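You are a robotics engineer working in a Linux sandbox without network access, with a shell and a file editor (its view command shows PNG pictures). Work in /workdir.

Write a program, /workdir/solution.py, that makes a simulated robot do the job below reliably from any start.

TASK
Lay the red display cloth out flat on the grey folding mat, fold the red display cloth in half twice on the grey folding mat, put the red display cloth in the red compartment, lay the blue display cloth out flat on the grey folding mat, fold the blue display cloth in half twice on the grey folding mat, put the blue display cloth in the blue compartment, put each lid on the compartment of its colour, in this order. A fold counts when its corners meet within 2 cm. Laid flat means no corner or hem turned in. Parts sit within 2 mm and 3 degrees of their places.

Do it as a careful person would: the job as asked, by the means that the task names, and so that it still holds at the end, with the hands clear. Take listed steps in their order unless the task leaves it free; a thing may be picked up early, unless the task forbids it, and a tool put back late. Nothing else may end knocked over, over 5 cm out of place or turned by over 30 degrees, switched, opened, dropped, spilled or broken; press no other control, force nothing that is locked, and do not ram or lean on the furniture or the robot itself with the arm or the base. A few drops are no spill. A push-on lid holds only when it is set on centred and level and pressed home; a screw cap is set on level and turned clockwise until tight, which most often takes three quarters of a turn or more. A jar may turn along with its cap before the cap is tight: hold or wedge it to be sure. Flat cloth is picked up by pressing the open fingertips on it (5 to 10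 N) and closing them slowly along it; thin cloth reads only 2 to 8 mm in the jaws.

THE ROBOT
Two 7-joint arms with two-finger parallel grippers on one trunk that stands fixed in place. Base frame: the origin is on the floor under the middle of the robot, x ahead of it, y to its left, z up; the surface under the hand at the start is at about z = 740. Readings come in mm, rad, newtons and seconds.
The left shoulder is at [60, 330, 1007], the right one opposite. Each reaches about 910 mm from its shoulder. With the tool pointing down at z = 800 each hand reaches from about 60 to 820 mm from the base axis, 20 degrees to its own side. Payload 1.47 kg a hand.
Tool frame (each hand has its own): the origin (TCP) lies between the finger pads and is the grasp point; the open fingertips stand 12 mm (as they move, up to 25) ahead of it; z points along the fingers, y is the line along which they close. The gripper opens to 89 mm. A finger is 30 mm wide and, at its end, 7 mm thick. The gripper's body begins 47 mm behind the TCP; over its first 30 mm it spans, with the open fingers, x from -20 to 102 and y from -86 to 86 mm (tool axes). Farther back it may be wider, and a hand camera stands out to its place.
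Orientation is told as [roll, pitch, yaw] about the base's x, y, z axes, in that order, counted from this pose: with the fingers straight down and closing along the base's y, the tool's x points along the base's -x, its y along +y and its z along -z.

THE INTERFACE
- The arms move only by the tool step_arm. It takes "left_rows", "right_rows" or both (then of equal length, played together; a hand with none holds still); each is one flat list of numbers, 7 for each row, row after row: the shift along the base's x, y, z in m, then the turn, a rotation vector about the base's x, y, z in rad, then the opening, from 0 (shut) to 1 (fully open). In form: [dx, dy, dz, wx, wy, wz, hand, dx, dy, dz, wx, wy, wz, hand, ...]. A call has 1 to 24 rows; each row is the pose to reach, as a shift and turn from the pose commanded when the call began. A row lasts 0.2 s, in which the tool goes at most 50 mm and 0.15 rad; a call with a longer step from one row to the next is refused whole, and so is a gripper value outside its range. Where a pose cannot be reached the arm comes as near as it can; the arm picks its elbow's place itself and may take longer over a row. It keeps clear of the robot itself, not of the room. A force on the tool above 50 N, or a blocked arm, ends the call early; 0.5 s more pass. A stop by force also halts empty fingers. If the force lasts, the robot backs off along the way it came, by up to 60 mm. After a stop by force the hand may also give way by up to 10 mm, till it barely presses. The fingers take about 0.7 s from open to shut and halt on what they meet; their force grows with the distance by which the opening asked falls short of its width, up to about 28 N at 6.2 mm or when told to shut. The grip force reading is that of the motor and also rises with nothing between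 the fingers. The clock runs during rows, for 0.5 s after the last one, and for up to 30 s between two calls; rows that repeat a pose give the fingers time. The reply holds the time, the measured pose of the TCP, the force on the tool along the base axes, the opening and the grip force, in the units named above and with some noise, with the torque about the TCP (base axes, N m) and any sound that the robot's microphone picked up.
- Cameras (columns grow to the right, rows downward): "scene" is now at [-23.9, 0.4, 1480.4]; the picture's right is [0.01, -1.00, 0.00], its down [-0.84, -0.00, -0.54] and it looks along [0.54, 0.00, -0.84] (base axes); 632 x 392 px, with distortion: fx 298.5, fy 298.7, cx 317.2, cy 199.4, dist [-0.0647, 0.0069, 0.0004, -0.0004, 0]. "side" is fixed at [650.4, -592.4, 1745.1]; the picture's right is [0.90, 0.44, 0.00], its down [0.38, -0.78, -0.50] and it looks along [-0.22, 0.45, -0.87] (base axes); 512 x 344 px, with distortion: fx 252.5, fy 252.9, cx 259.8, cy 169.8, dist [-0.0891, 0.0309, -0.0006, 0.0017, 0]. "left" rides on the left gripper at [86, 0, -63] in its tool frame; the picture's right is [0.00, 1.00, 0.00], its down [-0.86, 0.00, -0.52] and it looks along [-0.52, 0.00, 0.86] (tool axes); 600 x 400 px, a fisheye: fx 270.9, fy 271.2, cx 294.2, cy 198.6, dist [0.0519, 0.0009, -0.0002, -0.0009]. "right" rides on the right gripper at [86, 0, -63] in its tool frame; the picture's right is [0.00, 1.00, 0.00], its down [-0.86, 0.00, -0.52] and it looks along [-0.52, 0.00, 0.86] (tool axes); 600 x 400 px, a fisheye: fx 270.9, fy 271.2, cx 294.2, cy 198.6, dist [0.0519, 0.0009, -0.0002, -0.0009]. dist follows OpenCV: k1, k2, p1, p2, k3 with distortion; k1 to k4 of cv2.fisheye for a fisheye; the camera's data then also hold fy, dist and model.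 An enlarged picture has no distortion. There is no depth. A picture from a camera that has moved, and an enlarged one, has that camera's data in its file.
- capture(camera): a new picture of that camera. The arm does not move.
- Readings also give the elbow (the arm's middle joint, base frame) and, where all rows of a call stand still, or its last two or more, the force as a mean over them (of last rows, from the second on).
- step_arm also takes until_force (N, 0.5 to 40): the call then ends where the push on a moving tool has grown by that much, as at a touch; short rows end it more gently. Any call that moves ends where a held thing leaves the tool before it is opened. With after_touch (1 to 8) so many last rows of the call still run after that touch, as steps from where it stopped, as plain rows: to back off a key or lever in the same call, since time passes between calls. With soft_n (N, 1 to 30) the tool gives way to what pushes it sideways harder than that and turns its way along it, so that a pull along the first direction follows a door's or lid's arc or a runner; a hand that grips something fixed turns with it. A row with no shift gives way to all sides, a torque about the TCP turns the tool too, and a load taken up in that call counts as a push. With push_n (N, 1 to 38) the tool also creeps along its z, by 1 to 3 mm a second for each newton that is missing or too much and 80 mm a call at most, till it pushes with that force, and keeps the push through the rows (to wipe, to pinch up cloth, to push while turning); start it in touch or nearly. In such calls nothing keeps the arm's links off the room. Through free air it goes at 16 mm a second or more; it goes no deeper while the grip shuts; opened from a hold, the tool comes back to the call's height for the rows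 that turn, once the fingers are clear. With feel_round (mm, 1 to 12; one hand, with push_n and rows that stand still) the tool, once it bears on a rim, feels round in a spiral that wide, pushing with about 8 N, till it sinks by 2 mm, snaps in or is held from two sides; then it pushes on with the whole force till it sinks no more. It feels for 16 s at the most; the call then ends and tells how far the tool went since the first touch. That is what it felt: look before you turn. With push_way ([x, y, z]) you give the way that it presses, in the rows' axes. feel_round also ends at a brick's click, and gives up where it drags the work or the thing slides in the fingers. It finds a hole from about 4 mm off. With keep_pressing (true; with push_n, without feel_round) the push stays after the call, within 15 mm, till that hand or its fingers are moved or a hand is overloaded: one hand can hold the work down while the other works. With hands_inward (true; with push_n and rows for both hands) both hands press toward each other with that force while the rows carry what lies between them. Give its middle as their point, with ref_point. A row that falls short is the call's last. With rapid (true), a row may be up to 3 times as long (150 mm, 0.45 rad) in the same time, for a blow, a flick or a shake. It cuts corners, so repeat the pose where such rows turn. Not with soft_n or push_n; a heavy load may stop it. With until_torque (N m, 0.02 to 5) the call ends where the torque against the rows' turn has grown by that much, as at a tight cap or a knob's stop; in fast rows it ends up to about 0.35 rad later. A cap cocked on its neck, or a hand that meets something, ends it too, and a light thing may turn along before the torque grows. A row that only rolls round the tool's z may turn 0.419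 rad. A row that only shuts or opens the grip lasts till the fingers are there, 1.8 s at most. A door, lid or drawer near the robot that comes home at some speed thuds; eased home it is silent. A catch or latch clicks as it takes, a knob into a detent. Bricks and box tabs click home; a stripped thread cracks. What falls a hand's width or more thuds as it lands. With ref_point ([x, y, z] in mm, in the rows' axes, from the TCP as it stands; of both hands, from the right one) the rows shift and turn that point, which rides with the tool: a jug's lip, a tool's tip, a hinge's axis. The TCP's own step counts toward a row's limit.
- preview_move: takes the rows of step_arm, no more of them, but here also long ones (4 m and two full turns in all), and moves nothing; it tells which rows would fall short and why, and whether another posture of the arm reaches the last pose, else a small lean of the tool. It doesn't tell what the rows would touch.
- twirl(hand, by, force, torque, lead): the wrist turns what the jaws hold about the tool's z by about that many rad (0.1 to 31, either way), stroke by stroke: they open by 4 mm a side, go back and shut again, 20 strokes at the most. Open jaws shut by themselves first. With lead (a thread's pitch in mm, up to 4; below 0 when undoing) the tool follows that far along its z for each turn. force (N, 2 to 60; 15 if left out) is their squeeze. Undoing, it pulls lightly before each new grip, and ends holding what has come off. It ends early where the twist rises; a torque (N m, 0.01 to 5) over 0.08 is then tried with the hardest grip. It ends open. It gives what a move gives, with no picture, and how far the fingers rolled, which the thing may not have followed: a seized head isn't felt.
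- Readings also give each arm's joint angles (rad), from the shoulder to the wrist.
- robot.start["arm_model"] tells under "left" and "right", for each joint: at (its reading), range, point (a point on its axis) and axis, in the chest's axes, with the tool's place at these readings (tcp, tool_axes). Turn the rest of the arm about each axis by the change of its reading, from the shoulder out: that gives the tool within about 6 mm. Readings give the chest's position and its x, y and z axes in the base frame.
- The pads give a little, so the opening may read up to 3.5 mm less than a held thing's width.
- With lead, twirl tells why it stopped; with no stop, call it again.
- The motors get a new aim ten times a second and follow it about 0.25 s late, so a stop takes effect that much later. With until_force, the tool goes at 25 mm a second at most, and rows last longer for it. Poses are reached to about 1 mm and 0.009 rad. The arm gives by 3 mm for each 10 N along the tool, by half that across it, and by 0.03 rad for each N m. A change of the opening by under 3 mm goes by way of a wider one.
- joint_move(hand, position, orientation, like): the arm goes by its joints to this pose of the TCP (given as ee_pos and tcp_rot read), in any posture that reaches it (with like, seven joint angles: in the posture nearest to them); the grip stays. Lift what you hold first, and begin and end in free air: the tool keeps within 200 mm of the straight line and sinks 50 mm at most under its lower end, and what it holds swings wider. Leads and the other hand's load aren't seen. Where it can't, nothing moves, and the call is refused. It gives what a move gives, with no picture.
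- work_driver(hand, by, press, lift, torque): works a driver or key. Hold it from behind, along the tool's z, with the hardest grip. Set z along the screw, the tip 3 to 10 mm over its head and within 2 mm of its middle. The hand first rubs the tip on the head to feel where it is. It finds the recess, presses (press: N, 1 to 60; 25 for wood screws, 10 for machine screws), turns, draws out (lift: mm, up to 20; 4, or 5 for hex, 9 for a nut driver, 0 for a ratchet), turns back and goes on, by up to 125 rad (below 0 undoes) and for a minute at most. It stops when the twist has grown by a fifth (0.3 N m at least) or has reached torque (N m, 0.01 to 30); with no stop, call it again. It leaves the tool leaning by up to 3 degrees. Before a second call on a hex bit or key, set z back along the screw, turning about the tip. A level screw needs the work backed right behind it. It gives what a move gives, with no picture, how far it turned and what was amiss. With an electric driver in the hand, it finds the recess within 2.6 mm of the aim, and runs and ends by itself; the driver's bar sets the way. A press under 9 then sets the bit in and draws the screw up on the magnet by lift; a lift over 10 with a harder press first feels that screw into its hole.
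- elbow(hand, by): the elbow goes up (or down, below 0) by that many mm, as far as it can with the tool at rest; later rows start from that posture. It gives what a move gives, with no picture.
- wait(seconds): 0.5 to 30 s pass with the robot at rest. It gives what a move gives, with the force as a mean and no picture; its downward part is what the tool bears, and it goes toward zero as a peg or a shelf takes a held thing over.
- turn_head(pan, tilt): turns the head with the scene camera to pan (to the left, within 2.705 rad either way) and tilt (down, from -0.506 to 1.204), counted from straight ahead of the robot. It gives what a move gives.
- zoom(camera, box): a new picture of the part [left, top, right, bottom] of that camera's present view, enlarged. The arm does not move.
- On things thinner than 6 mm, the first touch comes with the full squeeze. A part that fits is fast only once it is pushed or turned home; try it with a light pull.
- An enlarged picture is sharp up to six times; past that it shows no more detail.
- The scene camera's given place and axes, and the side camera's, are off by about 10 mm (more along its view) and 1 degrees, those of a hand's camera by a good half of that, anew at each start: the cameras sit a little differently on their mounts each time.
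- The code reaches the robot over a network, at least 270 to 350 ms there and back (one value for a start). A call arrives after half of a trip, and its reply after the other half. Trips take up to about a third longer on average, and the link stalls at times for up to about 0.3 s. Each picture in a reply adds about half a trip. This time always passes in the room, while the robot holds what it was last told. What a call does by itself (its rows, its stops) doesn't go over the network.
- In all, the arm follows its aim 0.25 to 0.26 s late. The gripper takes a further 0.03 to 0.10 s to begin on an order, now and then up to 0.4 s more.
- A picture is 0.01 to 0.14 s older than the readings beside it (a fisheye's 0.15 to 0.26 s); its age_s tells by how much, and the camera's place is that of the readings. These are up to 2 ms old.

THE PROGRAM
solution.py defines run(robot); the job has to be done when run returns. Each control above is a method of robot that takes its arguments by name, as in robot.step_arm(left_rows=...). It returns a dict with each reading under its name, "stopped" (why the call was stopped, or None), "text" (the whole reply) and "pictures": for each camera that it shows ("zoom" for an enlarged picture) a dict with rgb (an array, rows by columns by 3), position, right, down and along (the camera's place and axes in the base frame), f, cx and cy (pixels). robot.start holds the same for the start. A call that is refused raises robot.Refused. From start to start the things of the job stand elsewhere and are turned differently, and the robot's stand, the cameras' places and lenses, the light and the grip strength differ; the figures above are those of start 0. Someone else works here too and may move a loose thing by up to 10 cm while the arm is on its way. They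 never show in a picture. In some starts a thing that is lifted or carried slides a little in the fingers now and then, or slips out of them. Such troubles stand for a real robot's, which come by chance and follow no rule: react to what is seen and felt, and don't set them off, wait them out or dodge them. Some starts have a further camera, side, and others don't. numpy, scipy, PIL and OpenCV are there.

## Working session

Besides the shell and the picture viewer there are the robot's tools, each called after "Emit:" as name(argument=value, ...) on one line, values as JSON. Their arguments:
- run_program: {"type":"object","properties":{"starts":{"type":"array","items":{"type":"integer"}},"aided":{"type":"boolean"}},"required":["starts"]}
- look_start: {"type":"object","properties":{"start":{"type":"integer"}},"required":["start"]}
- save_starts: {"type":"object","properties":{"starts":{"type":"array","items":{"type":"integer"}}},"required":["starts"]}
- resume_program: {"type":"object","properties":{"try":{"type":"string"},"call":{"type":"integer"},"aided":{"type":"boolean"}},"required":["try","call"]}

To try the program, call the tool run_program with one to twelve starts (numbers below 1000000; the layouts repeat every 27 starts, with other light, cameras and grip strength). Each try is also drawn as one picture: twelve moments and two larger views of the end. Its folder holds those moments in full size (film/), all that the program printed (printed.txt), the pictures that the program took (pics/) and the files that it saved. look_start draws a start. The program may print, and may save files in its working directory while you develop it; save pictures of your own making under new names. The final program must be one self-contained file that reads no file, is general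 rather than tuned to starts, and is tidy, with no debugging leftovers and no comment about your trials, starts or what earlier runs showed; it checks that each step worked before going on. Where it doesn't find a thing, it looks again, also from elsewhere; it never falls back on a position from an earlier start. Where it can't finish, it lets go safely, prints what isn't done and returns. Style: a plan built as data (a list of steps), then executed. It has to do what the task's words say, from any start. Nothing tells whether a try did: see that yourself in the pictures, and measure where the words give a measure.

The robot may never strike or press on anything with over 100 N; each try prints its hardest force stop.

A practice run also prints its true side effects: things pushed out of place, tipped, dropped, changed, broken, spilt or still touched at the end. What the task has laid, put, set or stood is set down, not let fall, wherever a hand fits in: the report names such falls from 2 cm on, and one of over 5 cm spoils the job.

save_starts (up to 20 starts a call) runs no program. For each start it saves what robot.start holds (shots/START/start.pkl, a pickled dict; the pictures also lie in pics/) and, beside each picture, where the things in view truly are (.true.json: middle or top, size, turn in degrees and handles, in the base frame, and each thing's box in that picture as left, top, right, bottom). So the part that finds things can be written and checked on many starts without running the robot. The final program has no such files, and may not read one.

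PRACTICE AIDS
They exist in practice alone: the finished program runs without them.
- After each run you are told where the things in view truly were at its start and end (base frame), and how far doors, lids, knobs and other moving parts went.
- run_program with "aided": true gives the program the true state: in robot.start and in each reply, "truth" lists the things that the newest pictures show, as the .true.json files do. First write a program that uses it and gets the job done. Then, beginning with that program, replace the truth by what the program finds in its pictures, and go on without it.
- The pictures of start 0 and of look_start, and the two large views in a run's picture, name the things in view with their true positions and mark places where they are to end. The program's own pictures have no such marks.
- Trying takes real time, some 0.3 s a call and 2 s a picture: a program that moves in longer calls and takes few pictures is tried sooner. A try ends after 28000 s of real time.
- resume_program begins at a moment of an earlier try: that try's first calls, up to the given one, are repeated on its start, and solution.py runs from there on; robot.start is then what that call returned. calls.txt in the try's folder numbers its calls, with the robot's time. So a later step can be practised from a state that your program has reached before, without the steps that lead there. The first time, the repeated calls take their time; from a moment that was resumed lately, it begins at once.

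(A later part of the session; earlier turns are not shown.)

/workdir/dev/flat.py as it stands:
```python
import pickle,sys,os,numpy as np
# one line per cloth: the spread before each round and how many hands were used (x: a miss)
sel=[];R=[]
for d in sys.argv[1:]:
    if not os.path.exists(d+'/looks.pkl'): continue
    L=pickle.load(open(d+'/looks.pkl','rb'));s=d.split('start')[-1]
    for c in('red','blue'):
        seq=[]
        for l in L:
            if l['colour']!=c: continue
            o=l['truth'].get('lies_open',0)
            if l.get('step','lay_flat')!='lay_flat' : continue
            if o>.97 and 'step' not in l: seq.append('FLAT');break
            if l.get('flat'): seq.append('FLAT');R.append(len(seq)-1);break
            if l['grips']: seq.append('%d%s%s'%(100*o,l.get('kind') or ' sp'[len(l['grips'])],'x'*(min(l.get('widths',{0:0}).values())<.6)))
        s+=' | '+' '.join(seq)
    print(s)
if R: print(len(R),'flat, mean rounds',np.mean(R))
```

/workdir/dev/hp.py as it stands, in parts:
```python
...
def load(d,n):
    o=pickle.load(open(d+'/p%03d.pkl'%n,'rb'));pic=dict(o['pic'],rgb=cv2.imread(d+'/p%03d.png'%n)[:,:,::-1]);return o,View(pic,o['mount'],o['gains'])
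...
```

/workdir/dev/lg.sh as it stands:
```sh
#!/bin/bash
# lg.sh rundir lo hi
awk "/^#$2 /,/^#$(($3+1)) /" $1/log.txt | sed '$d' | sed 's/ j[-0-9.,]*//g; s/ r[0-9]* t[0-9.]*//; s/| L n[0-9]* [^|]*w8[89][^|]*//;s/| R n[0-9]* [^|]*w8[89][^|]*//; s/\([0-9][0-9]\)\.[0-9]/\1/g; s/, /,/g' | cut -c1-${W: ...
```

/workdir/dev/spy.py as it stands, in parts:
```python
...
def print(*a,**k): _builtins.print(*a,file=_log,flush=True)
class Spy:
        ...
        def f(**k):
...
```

```bash
cd /workdir; cat > dev/f4.py <<'E'
import numpy as np,sys,re
for d in sys.argv[1:]:
    st=0;out=''
    for l in open(d+'/log.txt'):
        if l[0]=='#': n=int(l.split()[0][1:])
        if l.startswith('   CLOTH') and '[[' in l:
            last=np.array(eval(l[l.index('[['):]));
            if st==2:
                c=last[order];out+=' L%s R%s'%(','.join(map(str,c[1]-c[0])),','.join(map(str,c[2]-c[3])));st=3
            elif st==4:
                c=last[order];out+=' => '+'|'.join('%d,%d,%d'%tuple(c[i]-c[0]) for i in(1,2,3));st=3
        if l.startswith('   SNAP') and st==4 and 'rel' in l:
            c=np.array(eval(l[8:])[3])[order];out+=' rel '+'|'.join('%d,%d,%d'%tuple(c[i]-c[0]) for i in(2,3))
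        if 'pinch<fold_over' in l: ws=[x for x in l.split() if x[0]=='w' and float(x[1:])<30]
        if 'release<fold_over' in l: out+=' '+''.join(ws)+'>'+''.join(ws2);st={1:2,2:2,3:4,4:4}[st]
        if ' fold_over<' in l and ' w' in l: ws2=[x for x in l.split() if x[0]=='w' and float(x[1:])<30]
        if l.startswith('Done: lay'):
            order=[np.argmax(last[:,:2]@v) for v in((1,1),(-1,1),(-1,-1),(1,-1))];st=1;ws2=[]
            out+='\n%s%s%d'%(d.split('start')[1],l.split()[3][0],n)
    print(out,end='')
E
python3 dev/f4.py runs/042*; echo; echo; python3 dev/f4.py runs/040*
```

```text
0r76 w2.2w1.8>w2.2w1.8 L-2,2,1 R-13,5,8 w3.2>w3.2 rel -14,10,4|3,-6,17 => -2,6,1|-12,10,2|7,-4,14
0r170
0r200 w1.4w1.7>w1.4w1.7 L-3,-5,1 R-8,-1,2 w3.6>w3.6 rel -16,8,6|-4,-7,3 => -2,-5,2|-15,9,1|0,-7,2
10r167 w2.8w2.5>w2.8w2.5 L-12,-6,13 R14,5,4 w9.6>w9.6 rel -24,-244,5|-45,-244,10 => -13,-6,13|-23,-245,4|-41,-250,4 w4.5>w4.1 rel 5,4,15|-19,6,14 => -14,-8,5|6,6,6|-18,2,7
15r164 w2.0w2.2>w2.0w2.2 L12,-1,2 R-6,3,16 w4.0>w4.0 rel -13,13,-2|8,8,15 => 11,-3,2|-13,15,-1|14,9,13
19r70 w2.4w2.4>w2.4w2.4 L0,10,11 R28,17,14
19r103 w2.3w2.7>w2.3w2.7 L1,-1,13 R4,3,14 w3.8>w3.5 rel -15,13,-1|4,6,12 => 8,0,7|-13,13,0|12,9,9
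19b219 w1.4w2.1>w1.4w2.1 L-2,1,2 R1,7,2 w3.6>w3.6 rel -6,5,14|-9,4,17 => -2,3,1|1,7,7|-1,15,10
20r77 w2.2w2.3>w2.2w2.3 L8,-2,4 R7,6,12 w6.2>w2.7 rel 3,1,5|5,-50,27 => 9,0,0|6,2,3|10,-7,19
20b180 w1.9w2.7>w1.9w2.7 L1,-1,7 R8,6,-3 w3.6>w3.6 rel -1,-5,17|-5,-9,13 => 1,-1,6|3,1,10|-4,7,8
23r237 w2.5w2.4>w2.5w2.4 L-6,-2,11 R14,7,5 w5.2>w4.9 rel 1,11,10|-18,7,13 => -4,1,4|17,18,3|8,23,0
24r68 w2.5w2.1>w2.5w2.1 L-21,0,9 R-1,2,2 w4.1>w4.1 rel 0,8,10|2,2,11 => -19,2,3|0,9,6|3,3,5
24b171 w1.7w1.8>w1.7w1.8 L-3,3,1 R-1,3,-1 w5.0>w5.0 rel -4,17,8|-2,6,6 => -3,4,0|-4,18,2|3,10,1
26r79 w1.7w2.2>w1.7w2.2 L3,-3,1 R-10,1,0 w3.5>w3.5 rel -19,13,3|-10,6,4 => 1,-1,1|-18,14,2|-3,7,1
26r197 w2.1w2.1>w2.1w2.1 L-6,2,3 R-11,3,2 w6.4>w4.8 rel -12,1,16|3,-4,14 => -7,3,2|-9,3,11|7,-5,7
4r55 w2.4w1.4>w2.4w1.4 L2,-1,13 R3,5,0 w3.2>w3.2 rel 4,1,12|2,-3,12 => 7,-1,5|5,1,8|7,-3,8
4b138 w1.5w2.0>w1.5w2.0 L0,0,2 R-10,4,5 w9.4>w9.4 rel -1,-247,11|7,-252,6 => 0,0,2|2,-251,11|11,-254,5 w8.3>w8.1 rel -12,2,2|1,-7,12 => -1,0,1|-9,5,1|2,4,8
4b270 w2.0w2.5>w2.0w2.5 L-2,-2,13 R37,20,6
5r69 w2.8w1.8>w2.8w1.8 L18,-5,4 R5,13,-5 w3.1>w3.1 rel 13,-5,13|7,-6,12 => 18,-1,4|15,-6,10|11,-5,10
5b191 w2.6w1.7>w2.6w1.7 L-1,0,9 R6,4,-1 w3.3>w3.3 rel 9,5,15|2,2,13 => -1,-1,2|10,5,9|2,7,8
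7r66 w1.8w1.8>w1.8w1.8 L0,-2,2 R3,0,2 w3.3>w3.2 rel -2,7,14|-6,-3,6 => 1,-1,1|16,18,0|18,16,0
7r187 w1.4w1.2>w1.4w1.2 L-25,0,0 R-12,9,13
7r255 w2.1w1.7>w2.1w1.7 L-1,-1,5 R-3,3,-1 w3.7>w3.2 rel -7,6,12|-3,-7,7 => -2,0,3|-4,6,9|17,-14,-1
9r94 w1.7w2.0>w1.7w2.0 L-6,-5,3 R-4,4,2 w4.1>w3.6 rel -6,15,8|4,1,11 => -6,-4,2|-6,15,6|5,3,3
9r201 w1.8w1.5>w1.8w1.5 L-9,-3,9 R-4,-4,1 w3.8>w3.2 rel -10,5,12|-3,-14,13 => -7,-1,7|-10,13,11|3,-7,10


0r77 w1.8w1.5>w1.8w1.5 L-12,-1,8 R7,5,6 w3.6>w3.6 rel -14,3,6|-21,-11,22 => -10,-1,7|-13,4,6|-17,-5,16
0b251 w1.6w1.6>w1.6w1.6 L-7,0,-1 R0,6,10 w6.8>w2.5 rel -10,2,3|-13,-14,17 => -7,0,0|-10,3,2|-6,-18,14
10r90 w1.5w2.6>w1.5w2.6 L-5,-2,2 R-4,3,14 w6.0>w4.7 rel -6,-5,4|-10,-11,21 => -4,-1,1|0,-2,2|34,-12,5
10r220 w1.8w2.0>w1.8w2.0 L-5,-2,15 R3,3,4 w8.0>w4.4 rel -10,-4,17|-9,-20,21 => -5,-1,11|-8,0,12|-6,-13,16
11r194 w2.3w2.1>w2.3w2.1 L1,-3,1 R8,7,4 w3.1>w3.1 rel -9,6,7|-19,-10,6 => 1,-2,1|-8,6,5|-5,-10,8
15r172 w2.1w2.3>w2.1w2.3 L38,-11,-5 R1,9,2 w3.7>w3.7 rel 32,-7,4|34,-22,18 => 37,-10,-3|34,-9,4|36,-19,11
19r70 w2.0w1.8>w2.0w1.8 L-3,4,1 R-1,7,3 w5.2>w4.7 rel -12,4,13|-7,-8,20 => -2,5,1|-11,5,11|-6,-1,15
19b168 w1.9w2.4>w1.9w2.4 L-1,-4,6 R-11,2,0 w3.9>w3.9 rel -18,-9,20|-12,-16,21 => -1,-3,6|-19,-1,14|-5,-11,6
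20r58 w2.5w2.8>w2.5w2.8 L2,-8,13 R2,3,10 w4.1>w4.1 rel -7,-5,14|-9,-23,27 => 5,-8,9|-6,-3,6|-3,-17,18
20b153 w1.7w1.9>w2.0w1.9 L-3,0,2 R-8,2,2 w3.5>w3.5 rel -15,4,15|-11,-2,14 => -3,2,1|-12,6,8|-9,3,9
21r172 w2.0w2.3>w2.0w2.3 L-6,1,2 R-7,7,1 w9.9>w9.6 rel -14,-14,14|0,-24,22 => -8,2,3|-14,-14,13|0,-23,17
26r75 w1.8w1.5>w1.8w1.5 L-4,1,1 R-10,4,-1 w4.9>w4.2 rel -26,-11,33|-18,-35,27 => -5,3,1|-29,24,0|-20,26,0
26b171 w2.3w2.4>w2.3w2.4 L-3,0,12 R-3,4,11 w3.7>w3.3 rel -4,7,4|-5,-1,13 => 2,0,2|-1,9,1|-1,11,10
4r57 w2.4w1.8>w2.4w1.8 L4,-4,12 R-4,1,2 w4.3>w3.9 rel -4,-6,14|0,-21,22 => 7,-3,10|-3,-3,8|4,-16,11
4b162 w2.3w1.9>w2.3w1.9 L35,-12,13 R21,-6,-1 w10.4>w2.8 rel 22,-10,21|49,-121,2 => 42,-17,10|24,-10,15|36,-112,6
4b270 w2.5w2.1>w2.5w2.1 L-8,-6,12 R4,2,1 w3.6>w3.0 rel -3,-3,13|-7,-10,8 => -1,-3,1|-1,2,4|-7,-5,2
5r84 w1.5w1.9>w1.5w1.9 L-1,-9,6 R0,-2,5 w4.5>w4.1 rel -9,2,15|-8,-16,22 => -1,-8,7|-7,4,7|-3,-12,16
5b183 w3.3w1.7>w2.6w1.7 L8,-8,4 R-3,-4,0 w4.0>w4.0 rel -10,3,3|-7,-13,4 => 10,-7,3|-9,4,2|-6,-13,4
7r78 w2.3w1.9>w2.3w1.9 L6,-4,10 R-3,0,4 w4.6>w4.6 rel 0,-2,15|4,-24,24 => 6,-3,9|2,-1,11|6,-20,19
7b185 w2.4w1.7>w2.4w2.2 L2,-4,5 R-2,1,3 w3.5>w3.5 rel -8,-1,2|-2,-13,11 => 1,-3,6|-6,0,4|0,-14,8
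9r176 w1.9w2.2>w1.9w2.2 L-3,-3,1 R-11,1,5 w9.0>w2.6 rel -26,-32,24|33,-82,1 => -3,4,0|-15,7,21|27,-38,2
```

```bash
cd /workdir; fs=""; for d in runs/042*; do for n in $(grep -E "look_down<check_packet.*zoom" $d/log.txt | sed 's/^#\([0-9]*\).*/\1/'); do f=$d/p$(printf %03d $n); fs="$fs $f.png"; python3 - <<E
import pickle,numpy as np
from scipy.spatial.distance import pdist
p=pickle.load(open('$f.pkl','rb'));b=p['box']
for t in p['truth']:
    if 'cloth' in t['name'] and 'own_corners' in t:
        c=np.array(t['own_corners'])
        if abs(c[:,1].mean()-b[1])<120: print('$d'[9:],$n,t['name'][:4],(c-[b[0],b[1],746]).round().astype(int).tolist(),round(pdist(c).max()),t['top_z'])
E
done; done; python3 dev/m.py 5 300 $fs; cat dev/m.py
```

```text
start0 123 red  [[-64, 80, 61], [-56, 80, 55], [-146, 46, 15], [-153, 44, 4]] 115 807.0
start0 247 red  [[-66, 72, 58], [-124, 61, 6], [-148, 51, 8], [-66, 69, 58]] 98 804.0
start10 225 red  [[-138, 61, 5], [-119, 42, 8], [-98, 82, 19], [-112, 59, 12]] 47 779.0
start15 212 red  [[-24, 53, 16], [-34, 48, 2], [-27, 49, 5], [-53, 59, 2]] 33 769.0
start19 151 red  [[-36, 51, 2], [-31, 48, 13], [-51, 56, 3], [-36, 51, 10]] 24 766.0
start19 267 red  [[-36, 52, 2], [-31, 49, 13], [-51, 57, 3], [-36, 52, 10]] 24 766.0
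start19 267 blue [[24, 50, 1], [44, 76, 4], [19, 54, 13], [19, 48, 12]] 38 773.0
start20 124 red  [[-151, 59, 3], [-143, 53, 24], [-156, 53, 6], [-154, 57, 3]] 24 771.0
start20 227 red  [[-151, 59, 3], [-143, 53, 24], [-156, 53, 6], [-154, 57, 3]] 24 771.0
start20 227 blue [[11, 47, 11], [13, 47, 9], [16, 47, 6], [25, 54, 3]] 18 769.0
start24 115 red  [[-134, 75, 1], [-140, 48, 3], [-148, 66, 6], [-141, 70, 5]] 28 769.0
start24 219 red  [[-135, 76, 1], [-141, 49, 3], [-149, 67, 6], [-142, 71, 5]] 28 769.0
start24 219 blue [[48, 75, 1], [32, 54, 1], [25, 58, 4], [33, 62, 4]] 29 775.0
start26 126 red  [[-72, 79, 62], [-69, 84, 57], [-147, 54, 7], [-154, 44, 7]] 106 808.0
start26 247 red  [[-19, 59, 4], [-19, 50, 13], [-6, 42, 12], [-19, 64, 1]] 28 765.0
start4 102 red  [[-146, 59, 7], [-146, 59, 9], [-144, 60, 10], [-141, 59, 1]] 10 767.0
start4 197 red  [[-146, 59, 7], [-146, 59, 9], [-144, 60, 10], [-141, 59, 1]] 10 767.0
start4 197 blue [[86, 58, 56], [91, 79, 58], [35, 62, 13], [28, 52, 7]] 85 804.0
start5 116 red  [[-150, 63, 6], [-153, 51, 11], [-150, 53, 12], [-137, 63, 1]] 22 769.0
start5 238 red  [[-151, 63, 6], [-154, 51, 11], [-151, 53, 12], [-138, 63, 1]] 22 769.0
start5 238 blue [[24, 48, 4], [19, 50, 11], [17, 42, 10], [28, 52, 1]] 17 769.0
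import sys,cv2,numpy as np
# usage: m.py cols size files...
import os
if os.path.exists("/workdir/pics/m.png"): os.remove("/workdir/pics/m.png")
cols=int(sys.argv[1]);sz=int(sys.argv[2]);ims=[]
for f in sys.argv[3:]:
    im=cv2.imread(f);s=sz/max(im.shape[:2]);im=cv2.resize(im,None,fx=s,fy=s,interpolation=cv2.INTER_AREA if s<1 else cv2.INTER_CUBIC)
    cv2.putText(im,f.split('/')[-1][:-4],(3,14),0,.45,(0,255,255),1);ims.append(im)
H=max(i.shape[0] for i in ims);W=max(i.shape[1] for i in ims)
rows=(len(ims)+cols-1)//cols;o=np.zeros((rows*H,cols*W,3),np.uint8)
for k,i in enumerate(ims):o[k//cols*H:k//cols*H+i.shape[0],k%cols*W:k%cols*W+i.shape[1]]=i
cv2.imwrite('/workdir/pics/m.png',o)
```

View /workdir/pics/m.png

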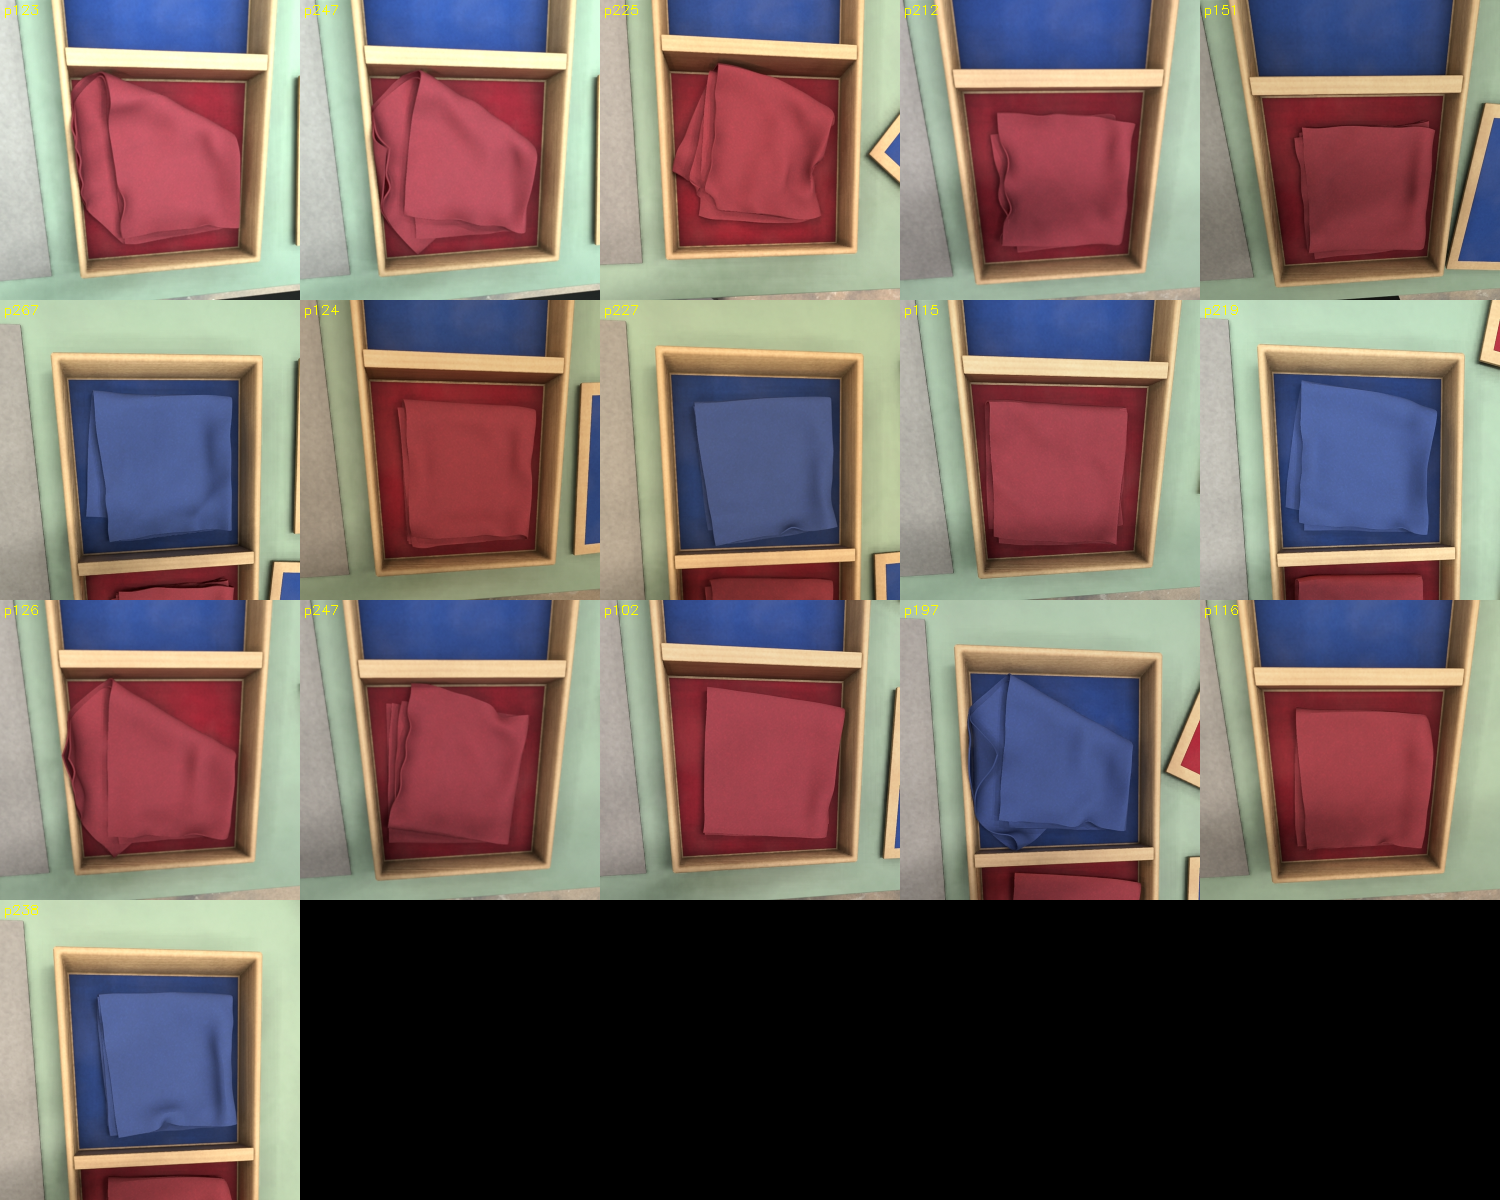

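```bash
cd /workdir; python3 dev/flat.py runs/042* | cut -c1-250; python3 dev/flat.py runs/041* | cut -c1-250; cat dev/looks.py; python3 dev/looks.py 190 8 runs/042_start10:0-160 runs/042_start15:0-158 runs/042_start23:0-170
```

```text
0 | 24s 34s 35d 68h FLAT | 
10 | 24s 53d 69h 90s 34d 41s 40d 41t 65s 48d 46h 96S FLAT | 
15 | 20s 39d 33s 47d 66h 92S 42s 33d 28s 51d 52t 87h FLAT | 22s 46d 50t 79hx 81h 89S
19 | 22s 40d 54t FLAT | 22s 40d 37t 94Sx 82h FLAT
20 | 27s 41d 48t 77h FLAT | 21s 48dx 48s 62d 63h FLAT
23 | 24s 50d 23s 42d 59h 38s 57dx 63h 92S 85h 55s 44d 49s 50d 49t 84S 97S FLAT | 
24 | 28s 36d 52h FLAT | 30s 41dx 43s 49d 67h FLAT
26 | 20s 50d 39t 47h FLAT | 
4 | 24s 54h FLAT | 22s 39d 53h FLAT
5 | 25s 43d 53t FLAT | 28s 54hx 52h 52hx 48s 49d 51t FLAT
7 | 28s 50d 46t FLAT | 
9 | 34s 40d 51t 74h 79h 72h FLAT | 
17 flat, mean rounds 5.764705882352941
1 | 20s 42d 56h FLAT | 27s 48d 42h
12 | 28s 42d 43t 69h FLAT | 24s 49d 52h 88h FLAT
13 | 25s 47d 56h 81h FLAT | 
14 | 27s 49d 52h FLAT | 
16 | 28s 51d 52h 98S 97S 99S 95S 97S 95S FLAT | 
17 | 37s 39d 61h FLAT | 25s 44d 46tx 55h FLAT
18 | 26s 53d 61h FLAT | 
2 | 21s 38d 48t FLAT | 
22 | 28s 41d 57h FLAT | 19s 45d 19s 22s 54d 49t FLAT
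3 | 32s 54d 49t 93S 76h 96S 98S FLAT | 
6 | 17s 64h FLAT | 26s 46d 56h FLAT
8 | 19s 48d 60h 27s 44dx 44h 64h FLAT | 
16 flat, mean rounds 4.25
import pickle,json,glob,time,sys,os
exec(''.join(open(f'/workdir/dev/{n}.py').read() for n in('head','motion','vision','cloth')))
# looks.py size cols rundirs...   (run:lo-hi limits the call numbers)
sz,cols=int(sys.argv[1]),int(sys.argv[2]);ims=[]
def load(f):
    o=pickle.load(open(f,'rb'));p=o['pic'];p['rgb']=np.ascontiguousarray(cv2.imread(f[:-3]+'png')[:,:,::-1]);return o,View(p,o['mount'],o['gains'])
for d in sys.argv[3:]:
    d,_,rng=d.partition(':');lo,hi=map(int,rng.split('-')) if rng else (0,9999)
    if not os.path.exists(d+'/looks.pkl'): continue
    for L in pickle.load(open(d+'/looks.pkl','rb')):
        if not lo<=L['n']<=hi: continue
        o,v=load(d+'/p%03d.pkl'%L['n']);c=(L['outline'].min(0)+L['outline'].max(0))/2;H=max(85,np.ptp(L['outline'],axis=0).max()/2+15) if os.environ.get('FIT') else 185;g=2*H/sz
        k=(np.arange(sz)-sz/2)*g;xy=np.stack([np.tile((c[0]-k)[:,None],(1,sz)),np.tile(c[1]-k,(sz,1))],-1)
        im=cv2.remap(cv2.GaussianBlur(v.picture['rgb'],(0,0),max(.3,g*.4))[:,:,::-1].copy(),v.pixels(lifted(xy,743)).astype(np.float32),None,1)
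        P=lambda q:(int(round((c[1]-q[1])/g+sz/2)),int(round((c[0]-q[0])/g+sz/2)))
        for q in L['truth'].get('own_corners',[]): cv2.circle(im,P(q),2,(0,255,0) if q[2]<747 else (255,255,255),-1)
        for h,(q,n,*_) in L['grips'].items():
            cv2.line(im,P(q),P(q+20*n),(0,255,255) if h=='left' else (255,255,0),2)
            if 'widths' in L and h in L['widths']: cv2.putText(im,'%.1f'%L['widths'][h],tuple(np.clip(np.add(P(q+42*n),(-10,4)),(0,24),sz-24).tolist()),0,.4,(255,255,255),1)
        cv2.putText(im,'%s:%d %.2f/%s %s'%(d.split('start')[-1],L['n'],Cloth(L['outline']).spread,L['truth'].get('lies_open',''),L.get('variant','')),(3,13),0,.45,(0,0,0),1)
        ims.append(im)
    if not os.environ.get('PACK'): ims+=[ims[0]*0]*(-len(ims)%cols)
ims+=[ims[0]*0]*(-len(ims)%cols)
cv2.imwrite('/workdir/pics/m.png',np.vstack([np.hstack(ims[i:i+cols]) for i in range(0,len(ims),cols)]))
```

View /workdir/pics/m.png

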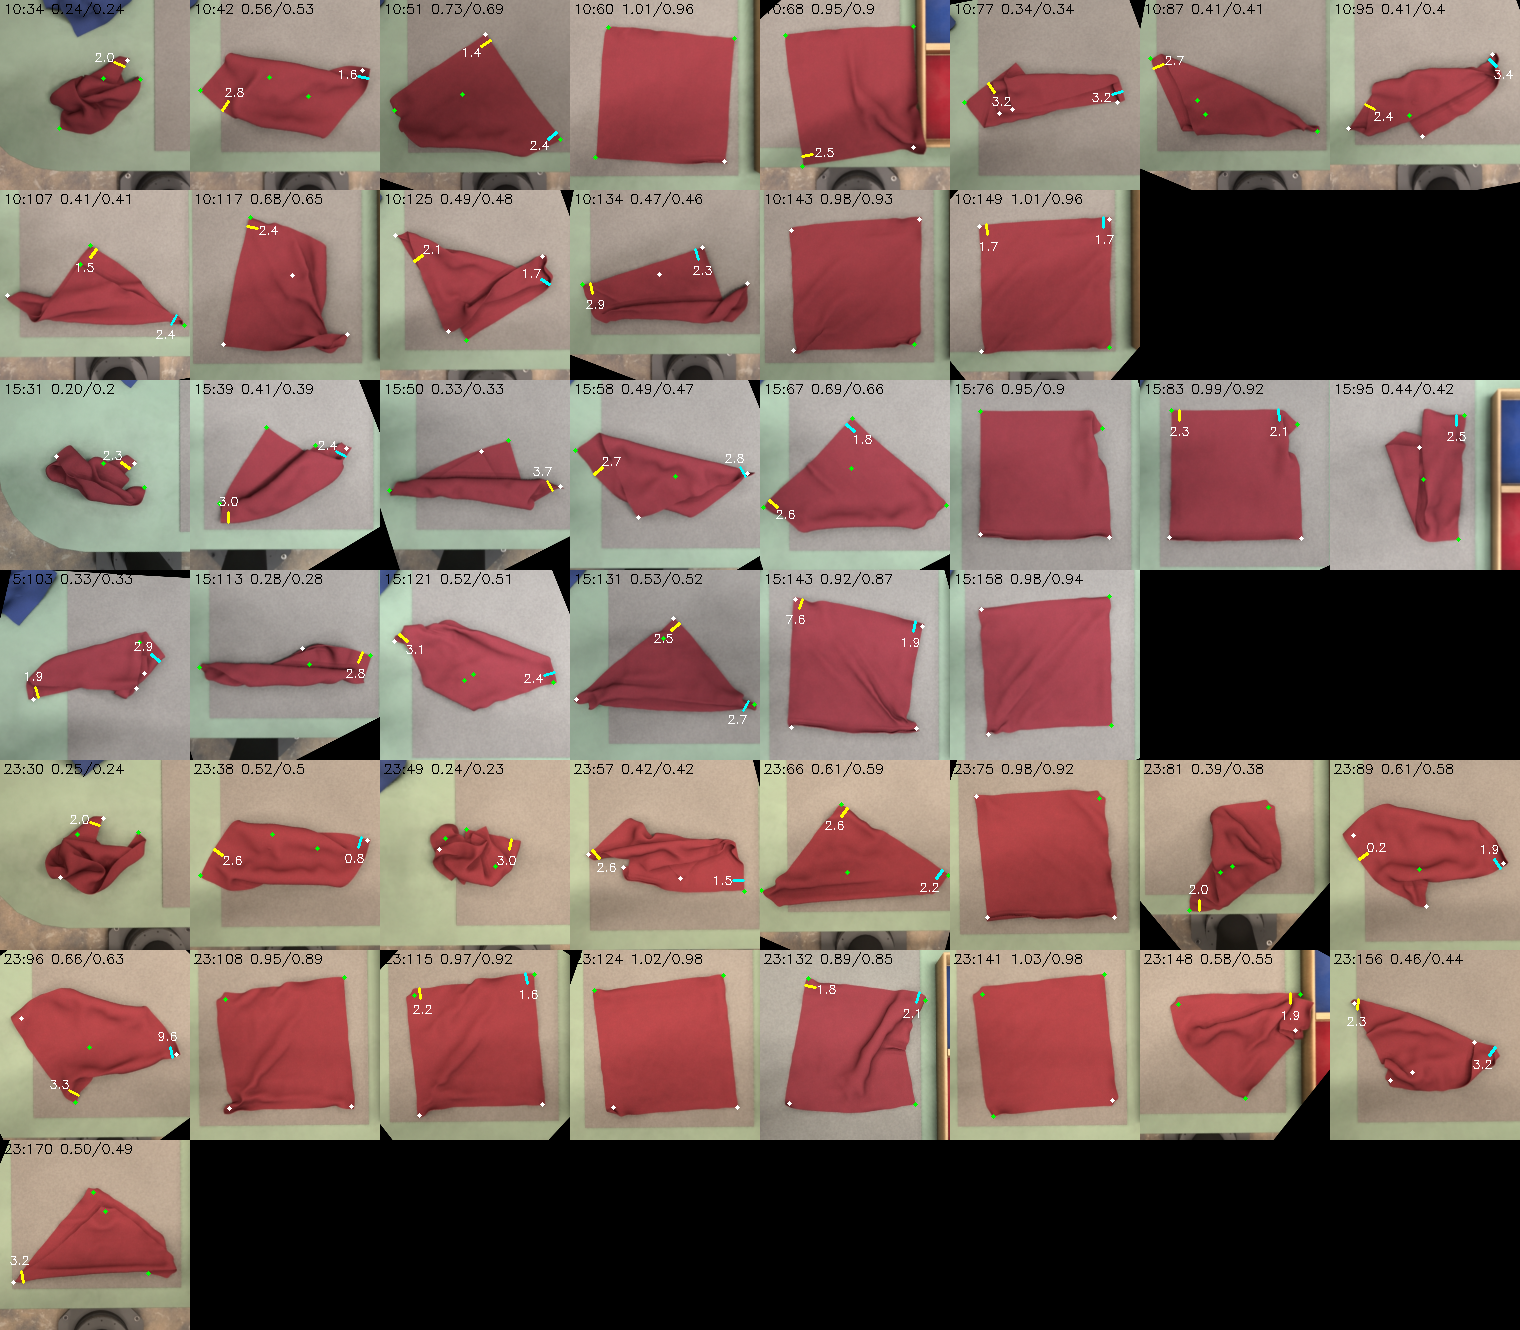

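```bash
cd /workdir; cat > dev/f5.py <<'E'
import numpy as np,sys,re
for d in sys.argv[1:]:
    st=0
    for l in open(d+'/log.txt'):
        if l[0]=='#': n=int(l.split()[0][1:])
        if 'stroke<smooth' in l: st=1
        if l.startswith('   CLOTH') and '[[' in l:
            c=np.array(eval(l[l.index('[['):]));c=c[[np.argmax(c[:,:2]@v) for v in((-1,-1),(1,-1),(1,1),(-1,1))]]
            t=l.split('TRUE')[1].split();cut=l[l.index('cut')+5:l.index('] TRUE')].replace('.','').split()
            s='%s top%d c%s z%s'%(t[0][1:],float(t[1])-742,','.join(cut),','.join(map(str,c[:,2]-742)))
            if st: print(d[6:8]+'_'+d.split('start')[1],n,prev,'->',s)
            st=0;prev=s
E
python3 dev/f5.py runs/040* runs/042*; dev/lg.sh runs/042_start23 141 146;  dev/lg.sh runs/042_start10 61 66
```

```text
40_0 77 .95 top16 c4,7,2,6 z4,1,1,1 -> .96 top12 c2,3,1,2 z1,1,1,1
40_0 111 .5 top16 c3,5,4,4 z1,7,1,9 -> .26 top22 c3,2,7,10 z17,1,1,7
40_0 188 .94 top14 c1,8,1,7 z9,2,7,11 -> .95 top15 c6,10,1,9 z1,1,5,11
40_0 205 .94 top16 c8,3,31,3 z10,8,1,1 -> .97 top13 c2,1,28,2 z8,5,1,1
40_0 232 .98 top11 c10,3,12,2 z8,7,5,1 -> .98 top9 c2,1,10,1 z9,5,1,1
40_0 251 .95 top17 c1,7,1,7 z17,1,8,15 -> .99 top12 c1,3,1,3 z7,1,7,10
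40_0 284 .53 top14 c2,3,2,2 z1,1,5,4 -> .26 top26 c3,1,5,2 z18,18,4,6
40_10 90 .98 top17 c2,5,1,4 z3,1,5,17 -> .99 top7 c2,3,1,1 z1,1,4,7
40_10 124 .5 top17 c3,1,2,3 z15,1,1,3 -> .27 top32 c7,14,15,21 z2,6,6,2
40_10 220 .98 top12 c5,5,4,2 z10,1,1,1 -> .0 top10 c1,2,2,2 z10,1,1,1
40_10 253 .51 top16 c3,4,3,3 z1,5,1,16 -> .27 top19 c3,2,4,4 z17,17,1,13
40_11 157 .93 top19 c3,3,5,3 z13,1,19,1 -> .58 top62 c4,18,9,12 z62,-1,14,14
40_11 177 .98 top14 c3,1,3,2 z4,14,1,12 -> .96 top12 c3,2,5,3 z4,12,1,12
40_11 194 .96 top14 c1,2,4,3 z5,14,1,9 -> .96 top12 c1,1,2,1 z5,10,1,5
40_11 230 .51 top13 c3,6,4,3 z7,11,1,1 -> .26 top18 c3,2,8,5 z9,9,1,6
40_11 311 .95 top14 c1,13,2,1 z12,1,1,1 -> .96 top10 c1,12,2,1 z5,1,1,1
40_15 172 .94 top16 c8,2,12,1 z16,6,8,9 -> .95 top15 c3,2,5,2 z8,4,15,1
40_15 214 .48 top17 c4,2,6,2 z3,3,1,7 -> .27 top18 c3,8,6,13 z4,15,1,4
40_19 70 .95 top15 c11,2,3,1 z15,1,1,13 -> .96 top12 c2,2,1,2 z11,1,1,10
40_19 104 .52 top15 c2,2,4,3 z1,1,2,2 -> .26 top18 c3,1,5,8 z16,1,2,12
40_19 168 .94 top15 c8,1,2,2 z10,9,1,6 -> .98 top12 c2,1,2,2 z12,4,1,1
40_19 202 .51 top15 c2,1,1,2 z5,5,1,1 -> .27 top31 c4,2,6,7 z15,7,1,15
40_20 58 .94 top18 c1,3,2,5 z7,1,1,1 -> .98 top7 c1,2,2,2 z4,1,1,1
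40_20 91 .5 top14 c2,3,6,3 z1,1,1,1 -> .27 top25 c3,2,7,7 z19,19,1,7
40_20 153 .95 top13 c9,3,3,3 z13,1,1,4 -> .95 top12 c2,3,1,1 z11,1,1,2
40_20 187 .51 top12 c3,3,3,3 z3,1,1,3 -> .27 top19 c3,3,7,6 z10,1,1,9
40_21 70 .95 top14 c1,5,2,2 z14,1,7,12 -> .61 top67 c3,24,38,5 z8,41,1,16
40_21 90 .93 top14 c2,3,5,2 z13,4,1,14 -> .96 top12 c2,2,2,2 z12,3,1,3
40_21 107 .95 top14 c1,5,2,2 z14,1,4,13 -> .45 top63 c16,2,11,21 z52,1,1,1
40_21 172 .95 top13 c2,2,2,2 z9,12,4,13 -> .96 top12 c1,1,2,1 z5,7,2,7
40_21 205 .5 top16 c2,2,5,4 z6,5,1,3 -> .28 top27 c3,3,8,4 z14,18,1,4
40_26 75 .97 top14 c4,1,1,2 z13,8,2,11 -> .97 top12 c1,1,1,1 z8,7,2,8
40_26 115 .48 top20 c6,4,4,2 z9,2,1,2 -> .27 top28 c3,3,17,2 z1,1,1,1
40_26 171 .99 top13 c1,1,4,3 z1,7,1,2 -> .0 top6 c1,1,3,1 z2,6,1,1
40_26 212 .51 top14 c2,3,1,2 z3,3,1,13 -> .26 top19 c2,2,3,2 z1,3,11,11
40_4 57 .0 top15 c1,2,3,2 z4,1,1,3 -> .0 top6 c1,1,3,2 z4,1,1,1
40_4 90 .51 top14 c3,3,1,2 z3,1,13,1 -> .27 top27 c2,2,3,3 z12,12,11,9
40_4 162 .96 top14 c7,1,3,3 z13,8,1,2 -> .98 top13 c3,1,2,1 z13,4,1,1
40_4 197 .54 top14 c6,5,3,2 z1,0,14,1 -> .33 top25 c14,23,8,2 z7,7,11,1
40_4 237 .92 top18 c5,4,1,1 z6,1,9,15 -> .91 top18 c5,3,1,1 z6,1,6,15
40_4 245 .91 top18 c5,3,1,1 z6,1,6,15 -> .91 top18 c6,2,1,1 z6,1,6,15
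40_4 253 .91 top18 c6,2,1,1 z6,1,6,15 -> .92 top11 c2,1,2,1 z3,1,6,8
40_4 270 .96 top14 c1,2,3,2 z13,10,7,1 -> .97 top13 c1,2,1,1 z11,8,5,1
40_4 305 .5 top18 c2,3,1,3 z4,5,6,18 -> .26 top19 c3,2,2,3 z10,9,12,12
40_5 67 .96 top15 c5,1,3,1 z15,13,5,1 -> .98 top15 c5,1,1,2 z15,8,5,1
40_5 84 .96 top16 c2,3,1,6 z12,1,2,1 -> .96 top14 c2,2,1,4 z14,1,3,1
40_5 117 .5 top9 c2,1,1,3 z6,6,2,2 -> .27 top20 c3,2,7,2 z18,18,2,9
40_5 183 .99 top13 c2,11,1,1 z11,13,7,4 -> .0 top13 c2,3,1,2 z5,13,5,3
40_5 220 .51 top22 c3,2,5,4 z9,9,2,2 -> .26 top31 c4,4,10,9 z5,4,4,3
40_7 78 .97 top13 c6,3,3,1 z13,4,1,2 -> .99 top12 c3,2,2,1 z11,1,1,2
40_7 112 .5 top15 c3,4,2,2 z5,1,11,1 -> .26 top26 c3,2,6,1 z20,20,10,1
40_7 185 .96 top14 c4,3,2,0 z10,6,5,10 -> .98 top9 c1,1,1,1 z6,5,4,4
40_7 220 .52 top10 c2,2,2,2 z8,5,2,2 -> .26 top22 c2,2,3,2 z9,9,1,5
40_9 176 .96 top19 c23,4,19,4 z18,1,10,19 -> .0 top18 c6,2,3,1 z18,1,18,10
40_9 209 .53 top14 c2,3,1,3 z6,1,8,8 -> .3 top28 c6,8,10,20 z9,9,7,28
42_0 76 .92 top14 c3,3,2,1 z7,1,4,12 -> .96 top12 c3,2,3,1 z3,1,4,11
42_0 170 .98 top13 c2,2,3,3 z1,12,7,1 -> .98 top12 c2,2,3,3 z1,7,5,1
42_0 200 .98 top14 c3,8,1,4 z3,10,10,7 -> .99 top11 c2,3,2,2 z1,9,8,4
42_10 68 .96 top14 c3,2,8,2 z13,3,1,1 -> .9 top54 c3,3,4,3 z54,0,1,-1
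42_10 149 .93 top17 c13,2,7,2 z3,9,10,11 -> .96 top12 c5,2,4,2 z1,6,8,11
42_10 167 .97 top9 c2,2,3,3 z3,8,1,4 -> .97 top8 c2,2,2,3 z3,8,1,2
42_15 83 .9 top23 c1,17,1,2 z13,2,3,13 -> .92 top22 c1,19,1,2 z8,4,3,13
42_15 164 .94 top14 c3,3,3,1 z1,1,12,13 -> .95 top9 c2,2,1,2 z1,1,8,5
42_19 70 .98 top9 c3,3,1,4 z2,1,5,9 -> .98 top8 c2,3,1,3 z1,1,4,4
42_19 103 .0 top7 c1,2,2,4 z1,1,5,1 -> .0 top6 c2,3,2,3 z1,1,5,1
42_19 191 .91 top18 c10,1,3,2 z18,11,1,9 -> .94 top12 c2,1,2,1 z12,7,1,4
42_19 219 .96 top21 c3,1,2,1 z21,10,1,7 -> .97 top14 c1,2,3,1 z14,5,1,6
42_20 77 .99 top11 c4,4,2,2 z3,1,11,6 -> .99 top10 c3,2,1,1 z1,1,9,6
42_20 180 .93 top15 c10,1,3,1 z15,4,5,5 -> .95 top12 c3,1,2,1 z11,4,5,4
42_23 81 .92 top13 c2,13,1,1 z10,1,8,13 -> .38 top51 c30,16,19,5 z3,1,1,3
42_23 115 .89 top31 c3,2,13,2 z18,4,1,31 -> .92 top15 c3,2,13,1 z12,3,1,11
42_23 132 .98 top13 c2,4,3,12 z5,1,1,13 -> .85 top33 c12,6,4,6 z2,0,1,16
42_23 148 .98 top13 c10,4,13,11 z7,1,1,2 -> .55 top48 c23,3,14,38 z2,-1,1,2
42_23 219 .95 top11 c12,1,15,5 z1,3,10,6 -> .97 top15 c13,2,8,3 z1,2,15,5
42_23 237 .98 top10 c3,10,5,10 z10,7,1,2 -> .98 top11 c1,4,5,6 z5,11,1,1
42_24 68 .94 top14 c4,4,2,4 z13,1,1,5 -> .95 top13 c2,4,3,4 z13,1,1,2
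42_24 171 .95 top19 c5,7,4,10 z13,19,1,19 -> .97 top16 c1,3,5,2 z11,16,1,14
42_26 79 .94 top14 c4,1,5,2 z13,8,1,13 -> .97 top12 c3,1,3,1 z12,7,1,11
42_26 197 .97 top15 c11,3,2,2 z15,1,1,12 -> .98 top13 c4,3,2,2 z13,1,1,6
42_4 55 .99 top14 c1,2,4,5 z7,3,1,3 -> .0 top6 c1,2,4,2 z6,2,1,1
42_4 138 .95 top14 c4,1,3,1 z6,8,1,13 -> .96 top13 c2,1,2,2 z3,7,1,11
42_4 270 .95 top11 c3,4,2,6 z2,7,5,9 -> .95 top9 c3,4,2,4 z1,7,2,1
42_5 69 .95 top14 c8,1,7,2 z14,12,1,7 -> .96 top15 c6,1,3,1 z15,12,1,2
42_5 191 .97 top13 c3,2,10,5 z13,2,1,6 -> .97 top14 c2,2,6,5 z14,2,1,5
42_7 66 .93 top15 c3,18,5,4 z6,11,1,14 -> .98 top17 c2,3,5,5 z5,17,1,17
42_7 172 .94 top15 c3,11,6,2 z13,13,1,11 -> .93 top14 c2,9,6,1 z12,13,1,10
42_7 187 .95 top16 c6,5,2,4 z7,1,5,5 -> .96 top13 c7,3,2,4 z1,1,5,3
42_7 240 .96 top14 c2,1,3,1 z11,9,3,13 -> .95 top13 c2,2,5,2 z11,9,0,11
42_7 255 .99 top13 c6,2,3,1 z13,9,3,13 -> .99 top13 c4,2,3,2 z12,10,2,11
42_9 94 .96 top20 c2,3,5,17 z20,2,1,14 -> .97 top17 c1,2,4,4 z9,2,1,17
42_9 201 .94 top15 c2,5,1,3 z11,2,7,11 -> .95 top12 c3,4,1,3 z12,2,2,3
#141 look_down<see_cloth zoom['left']
   CLOTH red spread 1.03 sides [258. 258. 253. 258.] cut [10.  4. 13. 11.] TRUE 0.98 755 [[684,-85,743],[646,154,743],[409,132,744],[439,-99,749]]
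#142 stroke<smooth_corners  | L n24 [607,124,904] F[0,0,-1] w20 g0 | R n24 [469,-131,882] F[1,0,0] w21 g0
#143 stroke<smooth_corners  | L n9 [627,131,800] F[0,0,1] w3.9 g0 | R n9 [464,-70,800] F[0,0,0] w3.2 g0
#144 stroke<smooth_corners  | L n22 [640,152,802] F[0,0,0] w46 g0 | R n22 [452,-90,800] F[1,1,-1] w46 g0
#145 stroke<smooth_corners  | L n20 [447,110,801] F[0,0,0] w3.2 g0 | R n20 [646,-48,801] F[0,1,-1] w3.6 g0
#146 stroke<smooth_corners  | L n22 [430,127,801] F[0,0,0] w46 g0 | R n22 [664,-65,799] F[0,0,-1] w45 g0
#61 stroke<smooth_corners  | L n21 [690,145,801] F[1,0,1] w4.7 g0 | R n21 [501,-18,801] F[0,0,0] w3.4 g0
#62 stroke<smooth_corners  | L n22 [710,160,800] F[-1,0,-1] w45 g0 | R n22 [486,-37,801] F[0,0,0] w45 g0
#63 stroke<smooth_corners  | L n20 [511,156,799] F[0,1,0] w3.2 g0 | R n20 [675,-33,802] F[1,0,0] w3.6 g0
#64 stroke<smooth_corners  | L n22 [496,177,801] F[0,1,0] w46 g0 | R n22 [690,-50,801] F[0,-1,0] w46 g0
#65 look_down<see_cloth  
#66 look_down<see_cloth zoom['left']
```

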